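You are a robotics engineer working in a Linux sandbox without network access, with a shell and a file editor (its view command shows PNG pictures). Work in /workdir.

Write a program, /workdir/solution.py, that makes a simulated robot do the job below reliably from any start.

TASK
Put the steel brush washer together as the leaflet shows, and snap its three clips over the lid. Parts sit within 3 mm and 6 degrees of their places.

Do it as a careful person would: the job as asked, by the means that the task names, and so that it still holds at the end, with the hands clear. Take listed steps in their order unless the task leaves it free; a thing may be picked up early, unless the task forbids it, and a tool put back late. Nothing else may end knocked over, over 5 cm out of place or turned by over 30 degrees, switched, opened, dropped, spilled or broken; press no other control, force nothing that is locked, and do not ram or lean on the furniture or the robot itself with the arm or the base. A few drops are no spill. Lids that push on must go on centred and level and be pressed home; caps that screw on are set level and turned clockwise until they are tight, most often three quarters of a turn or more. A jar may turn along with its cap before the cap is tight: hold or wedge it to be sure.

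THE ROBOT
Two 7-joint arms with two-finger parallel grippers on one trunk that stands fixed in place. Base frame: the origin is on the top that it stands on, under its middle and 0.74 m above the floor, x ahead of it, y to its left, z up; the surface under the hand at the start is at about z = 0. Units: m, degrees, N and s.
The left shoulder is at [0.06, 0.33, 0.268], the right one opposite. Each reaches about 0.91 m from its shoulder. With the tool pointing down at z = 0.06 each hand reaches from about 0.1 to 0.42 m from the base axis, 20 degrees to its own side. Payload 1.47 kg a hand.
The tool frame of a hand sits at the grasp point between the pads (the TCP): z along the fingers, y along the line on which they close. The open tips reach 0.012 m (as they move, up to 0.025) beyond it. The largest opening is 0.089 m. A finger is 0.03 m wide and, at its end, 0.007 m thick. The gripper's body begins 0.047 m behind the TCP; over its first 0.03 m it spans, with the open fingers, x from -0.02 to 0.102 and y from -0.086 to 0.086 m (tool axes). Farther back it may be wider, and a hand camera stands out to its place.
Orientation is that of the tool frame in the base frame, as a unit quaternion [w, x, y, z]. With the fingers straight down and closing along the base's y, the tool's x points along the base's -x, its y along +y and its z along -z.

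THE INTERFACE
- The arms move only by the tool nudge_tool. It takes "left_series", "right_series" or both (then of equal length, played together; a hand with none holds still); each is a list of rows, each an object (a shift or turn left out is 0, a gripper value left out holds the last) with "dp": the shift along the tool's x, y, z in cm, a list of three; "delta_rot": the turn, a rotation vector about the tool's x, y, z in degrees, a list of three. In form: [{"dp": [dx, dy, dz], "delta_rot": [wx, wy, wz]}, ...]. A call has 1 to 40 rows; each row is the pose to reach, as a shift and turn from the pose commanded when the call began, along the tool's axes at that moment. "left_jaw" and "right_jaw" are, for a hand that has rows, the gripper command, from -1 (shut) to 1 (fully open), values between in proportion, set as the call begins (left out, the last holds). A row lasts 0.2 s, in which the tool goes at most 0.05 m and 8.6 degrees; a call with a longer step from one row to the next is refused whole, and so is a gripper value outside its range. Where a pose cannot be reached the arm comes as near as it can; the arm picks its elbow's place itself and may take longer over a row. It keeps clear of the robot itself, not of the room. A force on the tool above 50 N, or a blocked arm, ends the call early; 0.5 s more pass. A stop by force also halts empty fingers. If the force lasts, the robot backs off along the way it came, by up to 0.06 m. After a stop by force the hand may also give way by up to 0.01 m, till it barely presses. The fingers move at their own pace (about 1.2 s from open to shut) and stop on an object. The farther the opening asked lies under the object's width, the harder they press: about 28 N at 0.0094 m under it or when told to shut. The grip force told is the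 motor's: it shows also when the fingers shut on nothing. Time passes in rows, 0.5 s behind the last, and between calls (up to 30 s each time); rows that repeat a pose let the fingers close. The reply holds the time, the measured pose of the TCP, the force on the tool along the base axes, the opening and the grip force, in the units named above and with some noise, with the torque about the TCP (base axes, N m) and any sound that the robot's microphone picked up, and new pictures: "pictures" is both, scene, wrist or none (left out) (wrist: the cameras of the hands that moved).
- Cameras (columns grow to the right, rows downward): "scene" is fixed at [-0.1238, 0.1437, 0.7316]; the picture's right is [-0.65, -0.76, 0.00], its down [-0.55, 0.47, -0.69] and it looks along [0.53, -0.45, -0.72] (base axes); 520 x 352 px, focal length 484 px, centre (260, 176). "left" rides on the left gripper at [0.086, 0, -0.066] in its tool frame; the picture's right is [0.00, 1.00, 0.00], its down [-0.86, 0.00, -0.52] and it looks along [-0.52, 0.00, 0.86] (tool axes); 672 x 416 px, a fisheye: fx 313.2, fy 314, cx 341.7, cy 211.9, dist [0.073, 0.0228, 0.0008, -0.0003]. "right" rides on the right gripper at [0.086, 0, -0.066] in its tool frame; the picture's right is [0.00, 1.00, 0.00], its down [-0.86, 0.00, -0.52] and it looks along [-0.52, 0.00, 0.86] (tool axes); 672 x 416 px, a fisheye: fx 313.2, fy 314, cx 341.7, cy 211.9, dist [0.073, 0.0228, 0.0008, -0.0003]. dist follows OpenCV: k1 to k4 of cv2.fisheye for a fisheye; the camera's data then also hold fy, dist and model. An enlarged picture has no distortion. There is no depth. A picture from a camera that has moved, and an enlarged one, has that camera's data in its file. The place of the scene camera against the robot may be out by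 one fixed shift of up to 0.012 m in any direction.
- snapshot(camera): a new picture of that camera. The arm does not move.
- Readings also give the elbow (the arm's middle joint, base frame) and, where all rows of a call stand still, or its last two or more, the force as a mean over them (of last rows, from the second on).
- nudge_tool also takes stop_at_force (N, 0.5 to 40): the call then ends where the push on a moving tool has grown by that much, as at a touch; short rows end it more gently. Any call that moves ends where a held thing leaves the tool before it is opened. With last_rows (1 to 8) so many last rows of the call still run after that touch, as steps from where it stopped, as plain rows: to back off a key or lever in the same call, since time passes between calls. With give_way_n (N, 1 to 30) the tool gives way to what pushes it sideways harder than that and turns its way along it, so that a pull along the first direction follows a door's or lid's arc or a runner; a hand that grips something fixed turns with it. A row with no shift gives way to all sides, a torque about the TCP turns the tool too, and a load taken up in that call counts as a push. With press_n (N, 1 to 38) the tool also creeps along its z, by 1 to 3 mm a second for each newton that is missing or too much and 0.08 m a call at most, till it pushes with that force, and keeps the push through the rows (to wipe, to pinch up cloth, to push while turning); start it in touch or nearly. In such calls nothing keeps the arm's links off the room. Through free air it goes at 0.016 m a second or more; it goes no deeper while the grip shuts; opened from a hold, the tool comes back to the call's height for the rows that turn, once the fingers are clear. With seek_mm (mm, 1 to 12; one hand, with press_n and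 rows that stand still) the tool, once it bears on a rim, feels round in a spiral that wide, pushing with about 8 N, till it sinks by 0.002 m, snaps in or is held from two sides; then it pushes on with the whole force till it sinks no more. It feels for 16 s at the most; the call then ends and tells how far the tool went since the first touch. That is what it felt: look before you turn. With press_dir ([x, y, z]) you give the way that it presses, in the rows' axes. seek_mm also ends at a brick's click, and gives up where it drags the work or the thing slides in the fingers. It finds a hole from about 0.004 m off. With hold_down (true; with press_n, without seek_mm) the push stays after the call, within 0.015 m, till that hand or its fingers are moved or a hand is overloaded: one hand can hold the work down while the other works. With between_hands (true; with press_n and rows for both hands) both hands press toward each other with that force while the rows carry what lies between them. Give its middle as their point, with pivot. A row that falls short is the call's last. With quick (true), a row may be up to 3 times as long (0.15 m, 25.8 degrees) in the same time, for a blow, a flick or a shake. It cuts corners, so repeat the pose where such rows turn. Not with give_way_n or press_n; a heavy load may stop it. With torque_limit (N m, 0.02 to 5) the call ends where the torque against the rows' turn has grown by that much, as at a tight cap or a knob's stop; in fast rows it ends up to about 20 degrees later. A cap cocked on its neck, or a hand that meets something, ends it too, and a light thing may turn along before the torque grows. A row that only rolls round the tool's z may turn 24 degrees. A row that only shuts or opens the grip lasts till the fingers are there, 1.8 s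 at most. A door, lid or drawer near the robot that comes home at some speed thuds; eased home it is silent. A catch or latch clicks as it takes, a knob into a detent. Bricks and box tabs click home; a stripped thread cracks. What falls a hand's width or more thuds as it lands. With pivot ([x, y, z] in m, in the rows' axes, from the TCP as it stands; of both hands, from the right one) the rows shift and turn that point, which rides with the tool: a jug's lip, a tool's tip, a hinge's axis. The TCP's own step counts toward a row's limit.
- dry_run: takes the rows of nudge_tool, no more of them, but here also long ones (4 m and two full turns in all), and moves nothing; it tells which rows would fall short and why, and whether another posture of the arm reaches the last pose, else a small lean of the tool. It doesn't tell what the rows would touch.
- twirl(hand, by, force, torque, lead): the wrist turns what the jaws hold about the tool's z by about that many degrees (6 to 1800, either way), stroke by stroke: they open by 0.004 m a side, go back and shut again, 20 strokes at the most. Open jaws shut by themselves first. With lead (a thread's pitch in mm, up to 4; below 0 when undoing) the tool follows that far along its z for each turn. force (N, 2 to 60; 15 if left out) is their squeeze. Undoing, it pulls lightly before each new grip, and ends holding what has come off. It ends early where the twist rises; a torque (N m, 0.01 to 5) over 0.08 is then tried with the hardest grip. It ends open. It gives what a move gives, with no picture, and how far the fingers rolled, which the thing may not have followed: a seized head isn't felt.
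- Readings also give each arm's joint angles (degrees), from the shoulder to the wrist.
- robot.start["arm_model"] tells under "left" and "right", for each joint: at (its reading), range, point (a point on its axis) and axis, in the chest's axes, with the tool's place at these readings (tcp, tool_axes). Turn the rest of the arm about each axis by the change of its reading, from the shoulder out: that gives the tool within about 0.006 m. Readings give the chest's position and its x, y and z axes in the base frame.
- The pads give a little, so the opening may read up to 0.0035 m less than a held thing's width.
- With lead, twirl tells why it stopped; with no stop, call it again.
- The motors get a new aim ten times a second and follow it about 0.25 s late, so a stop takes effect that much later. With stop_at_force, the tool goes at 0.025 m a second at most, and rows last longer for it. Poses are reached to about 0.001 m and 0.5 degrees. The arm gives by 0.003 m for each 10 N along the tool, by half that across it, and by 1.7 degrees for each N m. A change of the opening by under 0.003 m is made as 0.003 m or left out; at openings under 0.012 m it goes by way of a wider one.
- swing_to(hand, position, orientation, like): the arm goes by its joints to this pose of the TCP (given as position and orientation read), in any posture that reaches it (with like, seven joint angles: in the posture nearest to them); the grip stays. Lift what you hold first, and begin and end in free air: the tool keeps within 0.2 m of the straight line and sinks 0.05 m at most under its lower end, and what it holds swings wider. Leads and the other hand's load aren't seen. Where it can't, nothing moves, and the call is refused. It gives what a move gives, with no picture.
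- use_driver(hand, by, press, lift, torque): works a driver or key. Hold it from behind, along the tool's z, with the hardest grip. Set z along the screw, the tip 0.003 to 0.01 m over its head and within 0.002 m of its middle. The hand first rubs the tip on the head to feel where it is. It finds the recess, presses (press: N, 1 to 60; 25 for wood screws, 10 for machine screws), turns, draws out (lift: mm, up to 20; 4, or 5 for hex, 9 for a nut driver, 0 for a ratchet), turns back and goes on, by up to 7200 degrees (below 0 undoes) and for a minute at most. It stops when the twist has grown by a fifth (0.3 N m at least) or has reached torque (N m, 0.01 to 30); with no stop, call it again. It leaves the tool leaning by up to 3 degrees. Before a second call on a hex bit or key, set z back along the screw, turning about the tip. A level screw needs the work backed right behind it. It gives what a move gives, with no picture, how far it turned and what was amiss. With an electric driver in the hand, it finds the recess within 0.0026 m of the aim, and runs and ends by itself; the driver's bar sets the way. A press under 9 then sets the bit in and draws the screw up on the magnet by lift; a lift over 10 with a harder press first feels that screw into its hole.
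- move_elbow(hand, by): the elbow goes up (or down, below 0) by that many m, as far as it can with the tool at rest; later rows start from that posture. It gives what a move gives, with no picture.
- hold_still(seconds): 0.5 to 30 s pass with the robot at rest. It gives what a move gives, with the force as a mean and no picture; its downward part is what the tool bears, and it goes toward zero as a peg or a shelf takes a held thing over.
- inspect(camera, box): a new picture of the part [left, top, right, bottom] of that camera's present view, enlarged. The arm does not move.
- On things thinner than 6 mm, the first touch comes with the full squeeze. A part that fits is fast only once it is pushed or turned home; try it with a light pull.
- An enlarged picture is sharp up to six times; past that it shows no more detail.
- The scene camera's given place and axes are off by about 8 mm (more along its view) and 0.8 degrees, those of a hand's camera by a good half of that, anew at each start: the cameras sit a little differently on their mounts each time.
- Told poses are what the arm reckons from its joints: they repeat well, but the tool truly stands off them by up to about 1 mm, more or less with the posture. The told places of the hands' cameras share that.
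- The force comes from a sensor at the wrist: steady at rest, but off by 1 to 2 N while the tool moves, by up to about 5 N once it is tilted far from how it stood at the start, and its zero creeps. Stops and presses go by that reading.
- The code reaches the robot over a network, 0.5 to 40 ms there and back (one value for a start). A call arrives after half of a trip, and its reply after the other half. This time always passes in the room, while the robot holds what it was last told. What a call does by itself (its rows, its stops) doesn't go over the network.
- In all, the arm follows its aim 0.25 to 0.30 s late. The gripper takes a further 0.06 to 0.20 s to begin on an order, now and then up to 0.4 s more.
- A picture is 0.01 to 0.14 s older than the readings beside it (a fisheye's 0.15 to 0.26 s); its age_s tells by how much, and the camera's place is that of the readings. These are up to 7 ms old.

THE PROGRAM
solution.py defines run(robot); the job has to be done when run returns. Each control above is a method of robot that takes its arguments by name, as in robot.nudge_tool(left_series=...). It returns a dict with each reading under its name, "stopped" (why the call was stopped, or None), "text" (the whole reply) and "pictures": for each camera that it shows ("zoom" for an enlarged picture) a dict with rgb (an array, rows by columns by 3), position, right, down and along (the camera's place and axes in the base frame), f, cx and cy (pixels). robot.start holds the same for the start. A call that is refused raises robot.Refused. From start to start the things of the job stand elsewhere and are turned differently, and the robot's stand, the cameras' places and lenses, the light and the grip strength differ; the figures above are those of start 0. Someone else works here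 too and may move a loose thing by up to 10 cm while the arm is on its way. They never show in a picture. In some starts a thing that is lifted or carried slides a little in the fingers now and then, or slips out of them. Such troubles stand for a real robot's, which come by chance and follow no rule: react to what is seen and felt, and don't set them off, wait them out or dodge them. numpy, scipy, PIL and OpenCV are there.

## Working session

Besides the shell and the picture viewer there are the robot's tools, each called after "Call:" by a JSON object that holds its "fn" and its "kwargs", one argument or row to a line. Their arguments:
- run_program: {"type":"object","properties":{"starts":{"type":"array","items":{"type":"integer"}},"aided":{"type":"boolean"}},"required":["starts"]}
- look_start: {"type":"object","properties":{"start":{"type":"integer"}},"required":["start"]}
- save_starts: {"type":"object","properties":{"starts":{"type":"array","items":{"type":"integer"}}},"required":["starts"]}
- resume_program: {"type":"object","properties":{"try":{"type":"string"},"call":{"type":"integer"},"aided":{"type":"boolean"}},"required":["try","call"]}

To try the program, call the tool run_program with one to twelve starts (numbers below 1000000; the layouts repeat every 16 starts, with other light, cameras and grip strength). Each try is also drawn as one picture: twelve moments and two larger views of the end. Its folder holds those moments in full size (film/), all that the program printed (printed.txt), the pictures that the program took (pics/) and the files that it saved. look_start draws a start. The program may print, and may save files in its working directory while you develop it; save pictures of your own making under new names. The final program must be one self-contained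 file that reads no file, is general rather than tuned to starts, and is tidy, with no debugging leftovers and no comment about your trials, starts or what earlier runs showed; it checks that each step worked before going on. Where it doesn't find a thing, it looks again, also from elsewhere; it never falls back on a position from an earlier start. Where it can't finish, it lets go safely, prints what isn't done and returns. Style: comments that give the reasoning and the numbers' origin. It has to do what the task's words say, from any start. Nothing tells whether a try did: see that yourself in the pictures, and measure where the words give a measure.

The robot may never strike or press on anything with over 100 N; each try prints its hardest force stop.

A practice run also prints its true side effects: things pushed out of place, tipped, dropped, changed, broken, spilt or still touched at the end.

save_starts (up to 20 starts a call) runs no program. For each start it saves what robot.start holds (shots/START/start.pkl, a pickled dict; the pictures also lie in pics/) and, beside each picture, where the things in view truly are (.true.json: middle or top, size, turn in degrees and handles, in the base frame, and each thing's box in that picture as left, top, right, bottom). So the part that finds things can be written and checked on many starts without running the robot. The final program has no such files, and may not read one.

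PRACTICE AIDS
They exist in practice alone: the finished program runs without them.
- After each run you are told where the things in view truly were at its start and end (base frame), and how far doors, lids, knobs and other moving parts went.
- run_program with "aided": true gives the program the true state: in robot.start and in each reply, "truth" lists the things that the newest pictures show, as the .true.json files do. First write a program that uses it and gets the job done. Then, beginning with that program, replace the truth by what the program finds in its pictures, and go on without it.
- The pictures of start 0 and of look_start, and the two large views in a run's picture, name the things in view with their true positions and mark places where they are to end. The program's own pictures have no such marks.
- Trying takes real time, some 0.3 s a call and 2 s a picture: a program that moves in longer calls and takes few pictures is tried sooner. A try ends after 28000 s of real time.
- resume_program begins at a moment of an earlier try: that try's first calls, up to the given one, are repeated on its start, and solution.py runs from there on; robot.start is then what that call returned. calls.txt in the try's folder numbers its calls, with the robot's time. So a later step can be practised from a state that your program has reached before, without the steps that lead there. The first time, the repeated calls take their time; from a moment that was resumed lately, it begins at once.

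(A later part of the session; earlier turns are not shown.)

Call:
{"fn": "run_program", "kwargs": {
  "starts": [128,131,141,140,129,136],
  "aided": false
}}

```text
start 128: the program ran to its end; ended at 773 s after 470 calls; force stops 0; side effects: none; picture: runs/041_start128/film.png
truly, at the start (base frame, m): steel brush washer middle [0.354, -0.122, 0.033], turned 157.0 degrees; sieve basket middle [0.366, -0.306, 0.025], turned -175.0 degrees; blue scrubber middle [0.228, -0.121, 0.023], turned -69.0 degrees; orange sealing ring middle [0.209, -0.263, 0.018], turned -85.0 degrees; brush washer lid middle [0.175, -0.454, 0.015], turned 150.0 degrees; first toggle clip middle [0.374, -0.074, 0.033], turned to 115.0 degrees (shut 0.0, open 115.0); third toggle clip middle [0.385, -0.169, 0.033], turned to 115.0 degrees (shut 0.0, open 115.0); second toggle clip middle [0.298, -0.132, 0.033], turned to 115.0 degrees (shut 0.0, open 115.0); brush washer leaflet middle [0.553, -0.274, 0.133], turned -85.0 degrees; three well mixing dish middle [0.327, 0.147, 0.014], turned -90.0 degrees; violet watercolour pan middle [0.257, 0.077, 0.012], turned -96.0 degrees; black watercolour pan middle [0.257, 0.126, 0.012], turned -87.0 degrees; large pan tray middle [0.265, 0.147, 0.005], turned -90.0 degrees; scarlet watercolour pan middle [0.193, 0.076, 0.012], turned -85.0 degrees; maroon watercolour pan middle [0.257, 0.171, 0.012], turned -92.0 degrees; draining tray middle [0.252, -0.299, 0.007], turned -85.0 degrees
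truly, at the end (base frame, m): steel brush washer middle [0.355, -0.123, 0.033], turned 154.0 degrees; sieve basket middle [0.354, -0.126, 0.031], turned -148.0 degrees; blue scrubber middle [0.355, -0.126, 0.033], turned -59.0 degrees; orange sealing ring middle [0.354, -0.125, 0.064], turned -69.0 degrees; brush washer lid middle [0.354, -0.125, 0.075], turned -130.0 degrees; colour chart middle [0.584, 0.41, 0.133], turned -90.0 degrees; brush washer leaflet middle [0.553, -0.274, 0.133], turned -85.0 degrees
truly, parts that move: first toggle clip turns from 0 (shut) to 115 (open) degrees: 115 at the start, 0 to 115 on the way, 0 at the end; third toggle clip turns from 0 (shut) to 115 (open) degrees: 115 at the start, 0 to 115 on the way, 0 at the end; second toggle clip turns from 0 (shut) to 115 (open) degrees: 115 at the start, -0 to 115 on the way, 0 at the end
Trying another way: the right arm has no clear way
Trying another way: the right arm has no clear way
Trying another way: the right arm has no clear way
Done: the washer is together and its three clips are shut.

start 131: the program ran to its end; ended at 1066 s after 638 calls; force stops 0; side effects: none; picture: runs/041_start131/film.png
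truly, at the start (base frame, m): steel brush washer middle [0.256, -0.275, 0.033], turned -85.0 degrees; sieve basket middle [0.373, -0.156, 0.025], turned -29.0 degrees; blue scrubber middle [0.191, -0.185, 0.023], turned 136.0 degrees; orange sealing ring middle [0.262, -0.45, 0.018], turned -112.0 degrees; brush washer lid middle [0.165, -0.574, 0.016], turned -30.0 degrees; three well mixing dish middle [0.327, 0.047, 0.014], turned -90.0 degrees; violet watercolour pan middle [0.257, -0.023, 0.012], turned -96.0 degrees; black watercolour pan middle [0.257, 0.026, 0.012], turned -87.0 degrees; large pan tray middle [0.265, 0.047, 0.005], turned -90.0 degrees; third toggle clip middle [0.283, -0.225, 0.033], turned to 115.0 degrees (shut 0.0, open 115.0); maroon watercolour pan middle [0.257, 0.071, 0.012], turned -92.0 degrees; scarlet watercolour pan middle [0.193, -0.024, 0.012], turned -85.0 degrees; sky watercolour pan middle [0.193, 0.023, 0.012], turned -96.0 degrees; forest watercolour pan middle [0.257, 0.115, 0.012], turned -97.0 degrees; draining tray middle [0.284, -0.502, 0.007], turned -112.0 degrees; cobalt watercolour pan middle [0.193, 0.07, 0.012], turned -93.0 degrees
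truly, at the end (base frame, m): steel brush washer middle [0.258, -0.275, 0.033], turned -86.0 degrees; sieve basket middle [0.26, -0.275, 0.031], turned -42.0 degrees; blue scrubber middle [0.26, -0.276, 0.033], turned 137.0 degrees; orange sealing ring middle [0.261, -0.274, 0.064], turned -65.0 degrees; brush washer lid middle [0.261, -0.274, 0.075], turned 53.0 degrees; colour chart middle [0.584, 0.31, 0.133], turned -90.0 degrees; brush washer leaflet middle [0.564, -0.353, 0.133], turned -90.0 degrees
truly, parts that move: third toggle clip turns from 0 (shut) to 115 (open) degrees: 115 at the start, 0 to 115 on the way, 0 at the end; second toggle clip turns from 0 (shut) to 115 (open) degrees: 115 at the start, -0 to 115 on the way, 0 at the end; first toggle clip turns from 0 (shut) to 115 (open) degrees: 115 at the start, 0 to 115 on the way, 0 at the end
Setback: the scrubber has slipped from the fingers
Setback: the lid has slipped from the fingers
Trying another way: the right arm has no clear way
Trying another way: the right arm has no clear way
Done: the washer is together and its three clips are shut.

start 141: the program ran to its end; ended at 837 s after 503 calls; force stops 0; side effects: none; picture: runs/041_start141/film.png
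truly, at the start (base frame, m): steel brush washer middle [0.399, -0.127, 0.033], turned -36.0 degrees; sieve basket middle [0.277, -0.031, 0.025], turned 176.0 degrees; blue scrubber middle [0.446, -0.282, 0.023], turned 1.0 degrees; orange sealing ring middle [0.295, -0.255, 0.018], turned -90.0 degrees; brush washer lid middle [0.151, -0.24, 0.015], turned 96.0 degrees; draining tray middle [0.335, -0.295, 0.007], turned -90.0 degrees; third toggle clip middle [0.378, -0.075, 0.033], turned to 115.0 degrees (shut 0.0, open 115.0); first toggle clip middle [0.369, -0.17, 0.033], turned to 115.0 degrees (shut 0.0, open 115.0); second toggle clip middle [0.456, -0.13, 0.033], turned to 115.0 degrees (shut 0.0, open 115.0); brush washer leaflet middle [0.595, -0.239, 0.133], turned -86.0 degrees; violet watercolour pan middle [0.307, 0.127, 0.012], turned -96.0 degrees; scarlet watercolour pan middle [0.243, 0.127, 0.012], turned -85.0 degrees; black watercolour pan middle [0.307, 0.176, 0.012], turned -87.0 degrees; three well mixing dish middle [0.377, 0.197, 0.014], turned -90.0 degrees; sky watercolour pan middle [0.243, 0.173, 0.012], turned -96.0 degrees; large pan tray middle [0.315, 0.197, 0.005], turned -90.0 degrees
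truly, at the end (base frame, m): steel brush washer middle [0.395, -0.129, 0.033], turned -35.0 degrees; sieve basket middle [0.397, -0.127, 0.031], turned 173.0 degrees; blue scrubber middle [0.397, -0.127, 0.033], turned 24.0 degrees; orange sealing ring middle [0.397, -0.127, 0.064], turned -77.0 degrees; brush washer lid middle [0.397, -0.128, 0.075], turned 123.0 degrees; colour chart middle [0.634, 0.46, 0.133], turned -90.0 degrees; brush washer leaflet middle [0.595, -0.239, 0.133], turned -86.0 degrees
truly, parts that move: third toggle clip turns from 0 (shut) to 115 (open) degrees: 115 at the start, -0 to 115 on the way, 0 at the end; first toggle clip turns from 0 (shut) to 115 (open) degrees: 115 at the start, 0 to 115 on the way, 0 at the end; second toggle clip turns from 0 (shut) to 115 (open) degrees: 115 at the start, -0 to 115 on the way, 0 at the end
Setback: the basket is not where it was
Done: the washer is together and its three clips are shut.

start 140: the program ran to its end; ended at 796 s after 496 calls; force stops 0; side effects: none; picture: runs/041_start140/film.png
truly, at the start (base frame, m): steel brush washer middle [0.258, -0.183, 0.033], turned 121.0 degrees; sieve basket middle [0.451, -0.179, 0.025], turned 141.0 degrees; blue scrubber middle [0.365, -0.2, 0.023], turned 100.0 degrees; orange sealing ring middle [0.343, -0.364, 0.018], turned -95.0 degrees; brush washer lid middle [0.178, -0.432, 0.015], turned -24.0 degrees; first toggle clip middle [0.303, -0.156, 0.033], turned to 115.0 degrees (shut 0.0, open 115.0); three well mixing dish middle [0.377, 0.097, 0.014], turned -90.0 degrees; violet watercolour pan middle [0.307, 0.027, 0.012], turned -96.0 degrees; brush washer leaflet middle [0.624, -0.245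, 0.133], turned -92.0 degrees; black watercolour pan middle [0.307, 0.075, 0.012], turned -87.0 degrees; large pan tray middle [0.315, 0.097, 0.005], turned -90.0 degrees; maroon watercolour pan middle [0.307, 0.121, 0.012], turned -92.0 degrees; scarlet watercolour pan middle [0.243, 0.026, 0.012], turned -85.0 degrees; sky watercolour pan middle [0.243, 0.072, 0.012], turned -96.0 degrees; draining tray middle [0.379, -0.407, 0.007], turned -95.0 degrees; second toggle clip middle [0.208, -0.158, 0.033], turned to 115.0 degrees (shut 0.0, open 115.0)
truly, at the end (base frame, m): steel brush washer middle [0.261, -0.185, 0.033], turned 120.0 degrees; sieve basket middle [0.258, -0.187, 0.031], turned 154.0 degrees; blue scrubber middle [0.257, -0.188, 0.033], turned 113.0 degrees; orange sealing ring middle [0.259, -0.187, 0.064], turned -52.0 degrees; brush washer lid middle [0.259, -0.187, 0.075], turned 53.0 degrees; colour chart middle [0.634, 0.36, 0.133], turned -90.0 degrees
truly, parts that move: first toggle clip turns from 0 (shut) to 115 (open) degrees: 115 at the start, -0 to 115 on the way, 0 at the end; second toggle clip turns from 0 (shut) to 115 (open) degrees: 115 at the start, -0 to 115 on the way, 0 at the end; third toggle clip turns from 0 (shut) to 115 (open) degrees: 115 at the start, -0 to 115 on the way, 0 at the end
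Done: the washer is together and its three clips are shut.

start 129: the program ran to its end; ended at 808 s after 497 calls; force stops 0; side effects: none; picture: runs/041_start129/film.png
truly, at the start (base frame, m): steel brush washer middle [0.302, -0.245, 0.033], turned 18.0 degrees; sieve basket middle [0.425, -0.188, 0.025], turned -42.0 degrees; blue scrubber middle [0.464, -0.495, 0.023], turned 107.0 degrees; orange sealing ring middle [0.291, -0.353, 0.018], turned -90.0 degrees; brush washer lid middle [0.311, -0.509, 0.016], turned 40.0 degrees; three well mixing dish middle [0.377, 0.097, 0.014], turned -90.0 degrees; violet watercolour pan middle [0.307, 0.027, 0.012], turned -96.0 degrees; second toggle clip middle [0.338, -0.201, 0.033], turned to 115.0 degrees (shut 0.0, open 115.0); black watercolour pan middle [0.307, 0.075, 0.012], turned -87.0 degrees; large pan tray middle [0.315, 0.097, 0.005], turned -90.0 degrees; maroon watercolour pan middle [0.307, 0.121, 0.012], turned -92.0 degrees; scarlet watercolour pan middle [0.243, 0.026, 0.012], turned -85.0 degrees; sky watercolour pan middle [0.243, 0.072, 0.012], turned -96.0 degrees; forest watercolour pan middle [0.307, 0.165, 0.012], turned -97.0 degrees; brush washer leaflet middle [0.614, -0.365, 0.133], turned -90.0 degrees; cobalt watercolour pan middle [0.243, 0.12, 0.012], turned -93.0 degrees
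truly, at the end (base frame, m): steel brush washer middle [0.302, -0.243, 0.033], turned 17.0 degrees; sieve basket middle [0.302, -0.24, 0.031], turned -47.0 degrees; blue scrubber middle [0.302, -0.24, 0.033], turned 146.0 degrees; orange sealing ring middle [0.301, -0.24, 0.064], turned -67.0 degrees; brush washer lid middle [0.302, -0.241, 0.075], turned 95.0 degrees; brush washer leaflet middle [0.614, -0.365, 0.133], turned -90.0 degrees; colour chart middle [0.634, 0.36, 0.133], turned -90.0 degrees
truly, parts that move: second toggle clip turns from 0 (shut) to 115 (open) degrees: 115 at the start, -0 to 115 on the way, 0 at the end; first toggle clip turns from 0 (shut) to 115 (open) degrees: 115 at the start, -0 to 115 on the way, 0 at the end; third toggle clip turns from 0 (shut) to 115 (open) degrees: 115 at the start, -0 to 115 on the way, 0 at the end
Done: the washer is together and its three clips are shut.

start 136: the program ran to its end; ended at 781 s after 469 calls; force stops 0; side effects: none; picture: runs/041_start136/film.png
truly, at the start (base frame, m): steel brush washer middle [0.206, -0.102, 0.033], turned 119.0 degrees; sieve basket middle [0.417, -0.076, 0.025], turned 97.0 degrees; blue scrubber middle [0.474, -0.327, 0.023], turned -82.0 degrees; orange sealing ring middle [0.295, -0.255, 0.018], turned -90.0 degrees; brush washer lid middle [0.181, -0.253, 0.015], turned -164.0 degrees; draining tray middle [0.335, -0.295, 0.007], turned -90.0 degrees; first toggle clip middle [0.251, -0.077, 0.033], turned to 115.0 degrees (shut 0.0, open 115.0); third toggle clip middle [0.202, -0.158, 0.033], turned to 115.0 degrees (shut 0.0, open 115.0); brush washer leaflet middle [0.623, -0.232, 0.133], turned -92.0 degrees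; second toggle clip middle [0.156, -0.075, 0.033], turned to 115.0 degrees (shut 0.0, open 115.0); violet watercolour pan middle [0.307, 0.127, 0.012], turned -96.0 degrees; scarlet watercolour pan middle [0.243, 0.126, 0.012], turned -85.0 degrees; black watercolour pan middle [0.307, 0.175, 0.012], turned -87.0 degrees; three well mixing dish middle [0.377, 0.197, 0.014], turned -90.0 degrees; sky watercolour pan middle [0.243, 0.172, 0.012], turned -96.0 degrees; large pan tray middle [0.315, 0.197, 0.005], turned -90.0 degrees
truly, at the end (base frame, m): steel brush washer middle [0.206, -0.096, 0.033], turned 117.0 degrees; sieve basket middle [0.204, -0.097, 0.031], turned 73.0 degrees; blue scrubber middle [0.205, -0.097, 0.033], turned -25.0 degrees; orange sealing ring middle [0.203, -0.097, 0.064], turned -96.0 degrees; brush washer lid middle [0.204, -0.098, 0.075], turned -159.0 degrees; colour chart middle [0.634, 0.46, 0.133], turned -90.0 degrees
truly, parts that move: first toggle clip turns from 0 (shut) to 115 (open) degrees: 115 at the start, 0 to 115 on the way, 0 at the end; third toggle clip turns from 0 (shut) to 115 (open) degrees: 115 at the start, 0 to 115 on the way, 0 at the end; second toggle clip turns from 0 (shut) to 115 (open) degrees: 115 at the start, 0 to 115 on the way, 0 at the end
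Done: the washer is together and its three clips are shut.
```

```bash
cd /workdir; cat > ends.py <<'E'
import sys,glob
from PIL import Image,ImageDraw
ds=sorted(glob.glob(f'runs/{sys.argv[1]}_*'))
out=Image.new('RGB',(640*3,400*2*((len(ds)+2)//3)))
for k,d in enumerate(ds):
    fs=sorted(glob.glob(d+'/film/*.png'))
    for r,f in enumerate((fs[0],fs[-1])):
        im=Image.open(f).convert('RGB');ImageDraw.Draw(im).text((30,4),d[5:]+(' end' if r else ' start'),fill=(255,255,0));out.paste(im,((k%3)*640,((k//3)*2+r)*400))
out.save('tmp_ends.png')
E
python ends.py 041
```

```text
(no output)
```

View /workdir/tmp_ends.png

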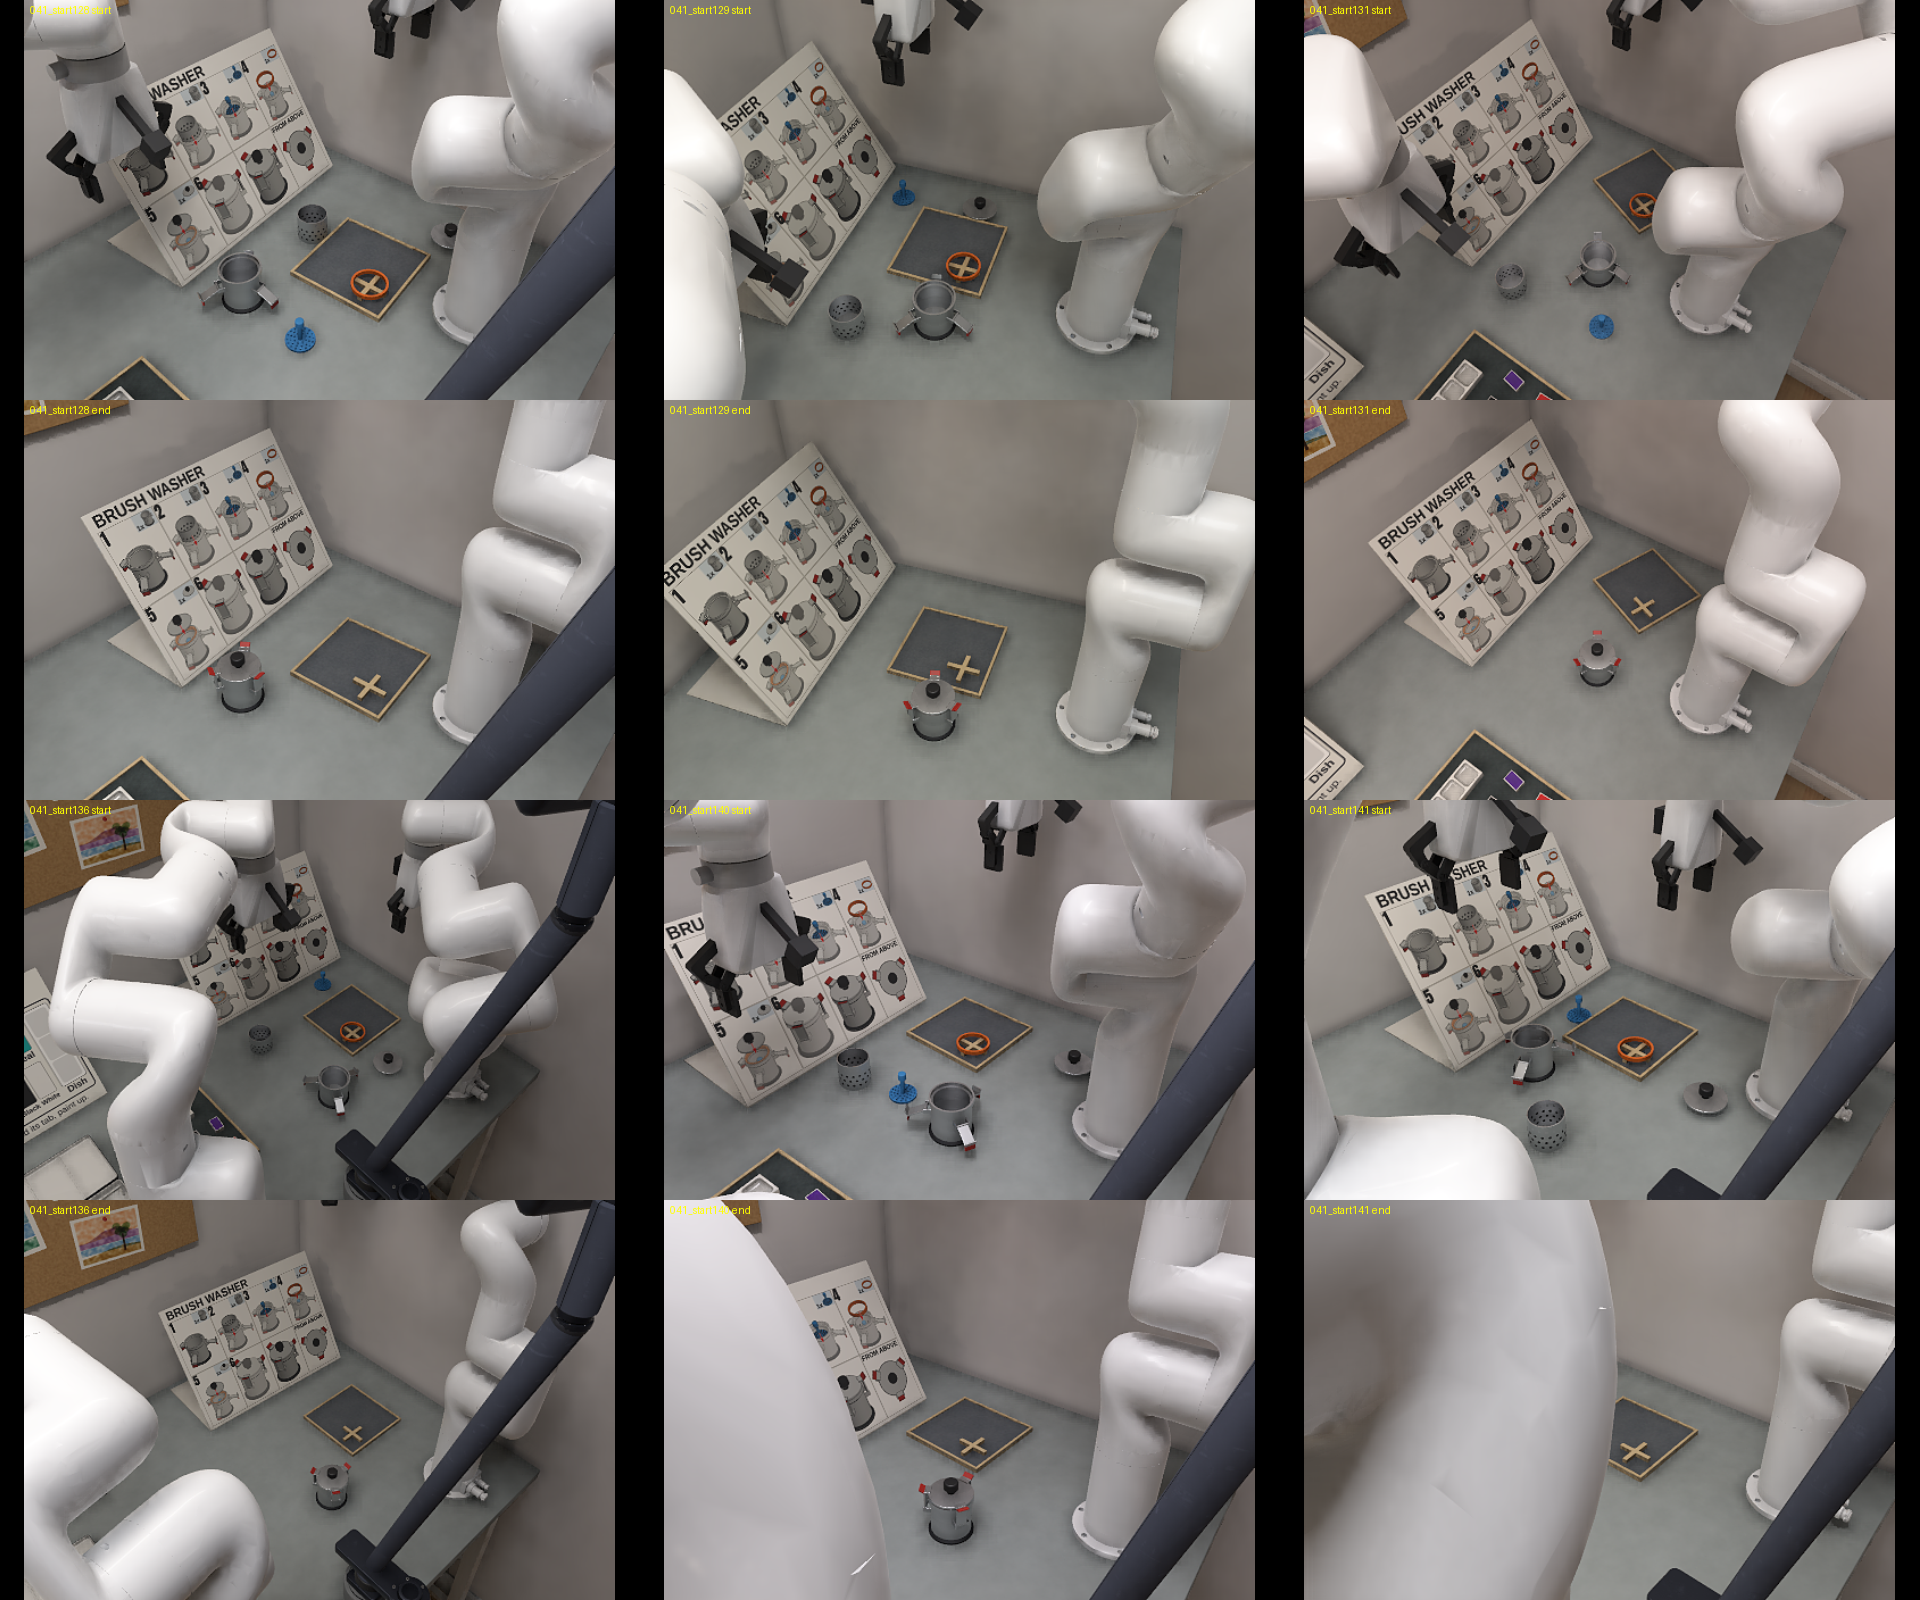

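```bash
cd /workdir; cmp solution.py bak/solution_041_clean.py && echo same
```

```text
same
```

Call:
{"fn": "run_program", "kwargs": {
  "starts": [146,148,149,150,151],
  "aided": false
}}

```text
start 146: the program ran to its end; ended at 1025 s after 591 calls; force stops 0; side effects: none; picture: runs/042_start146/film.png
truly, at the start (base frame, m): steel brush washer middle [0.295, -0.057, 0.033], turned 134.0 degrees; sieve basket middle [0.409, -0.328, 0.025], turned 80.0 degrees; blue scrubber middle [0.301, -0.386, 0.023], turned -131.0 degrees; orange sealing ring middle [0.182, -0.202, 0.018], turned -79.0 degrees; brush washer lid middle [0.395, -0.183, 0.015], turned -161.0 degrees; first toggle clip middle [0.332, -0.021, 0.033], turned to 115.0 degrees (shut 0.0, open 115.0); draining tray middle [0.229, -0.233, 0.007], turned -79.0 degrees; third toggle clip middle [0.305, -0.112, 0.033], turned to 115.0 degrees (shut 0.0, open 115.0); brush washer leaflet middle [0.626, -0.266, 0.133], turned -89.0 degrees; second toggle clip middle [0.24, -0.043, 0.033], turned to 115.0 degrees (shut 0.0, open 115.0); violet watercolour pan middle [0.307, 0.127, 0.012], turned -96.0 degrees; three well mixing dish middle [0.377, 0.197, 0.014], turned -90.0 degrees; black watercolour pan middle [0.307, 0.175, 0.012], turned -87.0 degrees; large pan tray middle [0.315, 0.197, 0.005], turned -90.0 degrees; scarlet watercolour pan middle [0.243, 0.126, 0.012], turned -85.0 degrees; maroon watercolour pan middle [0.307, 0.221, 0.012], turned -92.0 degrees
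truly, at the end (base frame, m): steel brush washer middle [0.299, -0.058, 0.033], turned 130.0 degrees; sieve basket middle [0.296, -0.061, 0.031], turned 128.0 degrees; blue scrubber middle [0.297, -0.061, 0.033], turned -9.0 degrees; orange sealing ring middle [0.297, -0.06, 0.064], turned -63.0 degrees; brush washer lid middle [0.296, -0.061, 0.075], turned -145.0 degrees; colour chart middle [0.634, 0.46, 0.133], turned -90.0 degrees
truly, parts that move: first toggle clip turns from 0 (shut) to 115 (open) degrees: 115 at the start, -0 to 115 on the way, 0 at the end; third toggle clip turns from 0 (shut) to 115 (open) degrees: 115 at the start, 0 to 115 on the way, 0 at the end; second toggle clip turns from 0 (shut) to 115 (open) degrees: 115 at the start, -0 to 115 on the way, 0 at the end
Setback: the scrubber has slipped from the fingers
Setback: the lid is not where it was
Done: the washer is together and its three clips are shut.

start 148: the program ran to its end; ended at 793 s after 481 calls; force stops 0; side effects: none; picture: runs/042_start148/film.png
truly, at the start (base frame, m): steel brush washer middle [0.283, -0.121, 0.033], turned -99.0 degrees; sieve basket middle [0.155, -0.173, 0.025], turned 18.0 degrees; blue scrubber middle [0.441, -0.158, 0.023], turned -110.0 degrees; orange sealing ring middle [0.295, -0.255, 0.018], turned -90.0 degrees; brush washer lid middle [0.419, -0.436, 0.015], turned 71.0 degrees; third toggle clip middle [0.32, -0.078, 0.033], turned to 115.0 degrees (shut 0.0, open 115.0); draining tray middle [0.335, -0.295, 0.007], turned -90.0 degrees; second toggle clip middle [0.305, -0.173, 0.033], turned to 115.0 degrees (shut 0.0, open 115.0); brush washer leaflet middle [0.602, -0.265, 0.133], turned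 -91.0 degrees; violet watercolour pan middle [0.307, 0.127, 0.012], turned -96.0 degrees; first toggle clip middle [0.231, -0.113, 0.033], turned to 115.0 degrees (shut 0.0, open 115.0); three well mixing dish middle [0.377, 0.197, 0.014], turned -90.0 degrees; black watercolour pan middle [0.307, 0.175, 0.012], turned -87.0 degrees; scarlet watercolour pan middle [0.243, 0.126, 0.012], turned -85.0 degrees; large pan tray middle [0.315, 0.197, 0.005], turned -90.0 degrees; maroon watercolour pan middle [0.307, 0.221, 0.012], turned -92.0 degrees
truly, at the end (base frame, m): steel brush washer middle [0.286, -0.121, 0.033], turned -107.0 degrees; sieve basket middle [0.289, -0.122, 0.031], turned 29.0 degrees; blue scrubber middle [0.29, -0.121, 0.033], turned -127.0 degrees; orange sealing ring middle [0.288, -0.122, 0.064], turned -93.0 degrees; brush washer lid middle [0.288, -0.123, 0.075], turned 123.0 degrees; colour chart middle [0.634, 0.46, 0.133], turned -90.0 degrees; brush washer leaflet middle [0.602, -0.265, 0.133], turned -91.0 degrees
truly, parts that move: third toggle clip turns from 0 (shut) to 115 (open) degrees: 115 at the start, 0 to 115 on the way, 0 at the end; second toggle clip turns from 0 (shut) to 115 (open) degrees: 115 at the start, -0 to 115 on the way, 0 at the end; first toggle clip turns from 0 (shut) to 115 (open) degrees: 115 at the start, -0 to 115 on the way, 0 at the end
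Done: the washer is together and its three clips are shut.

start 149: the program ran to its end; ended at 797 s after 493 calls; force stops 0; side effects: none; picture: runs/042_start149/film.png
truly, at the start (base frame, m): steel brush washer middle [0.321, -0.06, 0.033], turned 178.0 degrees; sieve basket middle [0.18, -0.215, 0.025], turned -37.0 degrees; blue scrubber middle [0.419, -0.062, 0.023], turned 78.0 degrees; orange sealing ring middle [0.295, -0.255, 0.018], turned -90.0 degrees; brush washer lid middle [0.383, -0.434, 0.015], turned 58.0 degrees; draining tray middle [0.335, -0.295, 0.007], turned -90.0 degrees; third toggle clip middle [0.368, -0.092, 0.033], turned to 115.0 degrees (shut 0.0, open 115.0); first toggle clip middle [0.322, -0.008, 0.033], turned to 115.0 degrees (shut 0.0, open 115.0); second toggle clip middle [0.272, -0.089, 0.033], turned to 115.0 degrees (shut 0.0, open 115.0); brush washer leaflet middle [0.606, -0.236, 0.133], turned -84.0 degrees; violet watercolour pan middle [0.307, 0.127, 0.012], turned -96.0 degrees; scarlet watercolour pan middle [0.243, 0.127, 0.012], turned -85.0 degrees; black watercolour pan middle [0.307, 0.176, 0.012], turned -87.0 degrees; three well mixing dish middle [0.377, 0.197, 0.014], turned -90.0 degrees; sky watercolour pan middle [0.243, 0.173, 0.012], turned -96.0 degrees; large pan tray middle [0.315, 0.197, 0.005], turned -90.0 degrees
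truly, at the end (base frame, m): steel brush washer middle [0.322, -0.061, 0.033], turned 175.0 degrees; sieve basket middle [0.321, -0.064, 0.031], turned -20.0 degrees; blue scrubber middle [0.322, -0.064, 0.033], turned 66.0 degrees; orange sealing ring middle [0.321, -0.064, 0.064], turned -83.0 degrees; brush washer lid middle [0.321, -0.064, 0.075], turned 118.0 degrees; colour chart middle [0.634, 0.46, 0.133], turned -90.0 degrees
truly, parts that move: third toggle clip turns from 0 (shut) to 115 (open) degrees: 115 at the start, 0 to 115 on the way, 0 at the end; first toggle clip turns from 0 (shut) to 115 (open) degrees: 115 at the start, -0 to 115 on the way, 0 at the end; second toggle clip turns from 0 (shut) to 115 (open) degrees: 115 at the start, -0 to 115 on the way, 0 at the end
Done: the washer is together and its three clips are shut.

start 150: the program ran to its end; ended at 795 s after 483 calls; force stops 0; side effects: none; picture: runs/042_start150/film.png
truly, at the start (base frame, m): steel brush washer middle [0.287, -0.014, 0.033], turned -132.0 degrees; sieve basket middle [0.373, -0.371, 0.025], turned 130.0 degrees; blue scrubber middle [0.395, -0.276, 0.023], turned -162.0 degrees; orange sealing ring middle [0.206, -0.151, 0.018], turned -109.0 degrees; brush washer lid middle [0.214, -0.406, 0.015], turned 18.0 degrees; third toggle clip middle [0.342, 0.001, 0.033], turned to 115.0 degrees (shut 0.0, open 115.0); second toggle clip middle [0.278, -0.07, 0.033], turned to 115.0 degrees (shut 0.0, open 115.0); first toggle clip middle [0.248, 0.02, 0.033], turned to 115.0 degrees (shut 0.0, open 115.0); brush washer leaflet middle [0.614, -0.201, 0.133], turned -86.0 degrees; violet watercolour pan middle [0.307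, 0.127, 0.012], turned -96.0 degrees; draining tray middle [0.231, -0.202, 0.007], turned -109.0 degrees; scarlet watercolour pan middle [0.243, 0.127, 0.012], turned -85.0 degrees; black watercolour pan middle [0.307, 0.176, 0.012], turned -87.0 degrees; three well mixing dish middle [0.377, 0.197, 0.014], turned -90.0 degrees; sky watercolour pan middle [0.243, 0.173, 0.012], turned -96.0 degrees; large pan tray middle [0.315, 0.197, 0.005], turned -90.0 degrees
truly, at the end (base frame, m): steel brush washer middle [0.293, -0.011, 0.033], turned -133.0 degrees; sieve basket middle [0.295, -0.013, 0.031], turned -170.0 degrees; blue scrubber middle [0.295, -0.013, 0.033], turned -120.0 degrees; orange sealing ring middle [0.294, -0.013, 0.064], turned -95.0 degrees; brush washer lid middle [0.294, -0.014, 0.075], turned 97.0 degrees; colour chart middle [0.634, 0.46, 0.133], turned -90.0 degrees
truly, parts that move: third toggle clip turns from 0 (shut) to 115 (open) degrees: 115 at the start, 0 to 115 on the way, 0 at the end; second toggle clip turns from 0 (shut) to 115 (open) degrees: 115 at the start, -0 to 115 on the way, 0 at the end; first toggle clip turns from 0 (shut) to 115 (open) degrees: 115 at the start, -0 to 115 on the way, 0 at the end
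Looking elsewhere: the pot is not where it was
Trying another way: swing refused: it found no way there; nothing moved
Trying another way: the left arm has no clear way
Done: the washer is together and its three clips are shut.

start 151: the program ran to its end; ended at 847 s after 508 calls; force stops 0; side effects: none; picture: runs/042_start151/film.png
truly, at the start (base frame, m): steel brush washer middle [0.315, -0.171, 0.033], turned -25.0 degrees; sieve basket middle [0.445, -0.363, 0.025], turned 172.0 degrees; blue scrubber middle [0.139, -0.512, 0.023], turned 82.0 degrees; orange sealing ring middle [0.319, -0.47, 0.018], turned -102.0 degrees; brush washer lid middle [0.278, -0.311, 0.015], turned 177.0 degrees; second toggle clip middle [0.371, -0.162, 0.033], turned to 115.0 degrees (shut 0.0, open 115.0); three well mixing dish middle [0.377, -0.003, 0.014], turned -90.0 degrees; violet watercolour pan middle [0.307, -0.073, 0.012], turned -96.0 degrees; third toggle clip middle [0.284, -0.123, 0.033], turned to 115.0 degrees (shut 0.0, open 115.0); black watercolour pan middle [0.307, -0.025, 0.012], turned -87.0 degrees; large pan tray middle [0.315, -0.003, 0.005], turned -90.0 degrees; maroon watercolour pan middle [0.307, 0.021, 0.012], turned -92.0 degrees; forest watercolour pan middle [0.307, 0.065, 0.012], turned -97.0 degrees; first toggle clip middle [0.294, -0.218, 0.033], turned to 115.0 degrees (shut 0.0, open 115.0); scarlet watercolour pan middle [0.243, -0.074, 0.012], turned -85.0 degrees; sky watercolour pan middle [0.243, -0.028, 0.012], turned -96.0 degrees
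truly, at the end (base frame, m): steel brush washer middle [0.319, -0.173, 0.033], turned -25.0 degrees; sieve basket middle [0.321, -0.171, 0.031], turned -152.0 degrees; orange sealing ring middle [0.321, -0.171, 0.064], turned -41.0 degrees; brush washer lid middle [0.322, -0.171, 0.075], turned -176.0 degrees
truly, parts that move: second toggle clip turns from 0 (shut) to 115 (open) degrees: 115 at the start, -0 to 115 on the way, 0 at the end; third toggle clip turns from 0 (shut) to 115 (open) degrees: 115 at the start, -0 to 115 on the way, 0 at the end; first toggle clip turns from 0 (shut) to 115 (open) degrees: 115 at the start, 0 to 115 on the way, 0 at the end
Setback: the lid has slipped from the fingers
Done: the washer is together and its three clips are shut.
```

```bash
cd /workdir && cmp solution.py bak/solution_041_clean.py && echo same; python ends.py 042; python - <<'E'
from PIL import Image, ImageDraw
import glob,os
fs=sorted(glob.glob('runs/042_start151/pics/*.png'))[3:]
ins=[l.split() for l in open('runs/042_start151/calls.txt') if 'inspect' in l or 'snapshot' in l]
sel=[(f,i) for f,i in zip(fs,ins) if 140<float(i[1])<430]
out=Image.new('RGB',(270*7,270*((len(sel)+6)//7)))
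for k,(f,i) in enumerate(sel):
    im=Image.open(f).convert('RGB'); im.thumbnail((270,270))
    ImageDraw.Draw(im).text((4,4),f'c{i[0]} {i[1]}s',fill=(255,255,0))
    out.paste(im,((k%7)*270,(k//7)*270))
out.save('tmp_151.png')
E
```

```text
same
```

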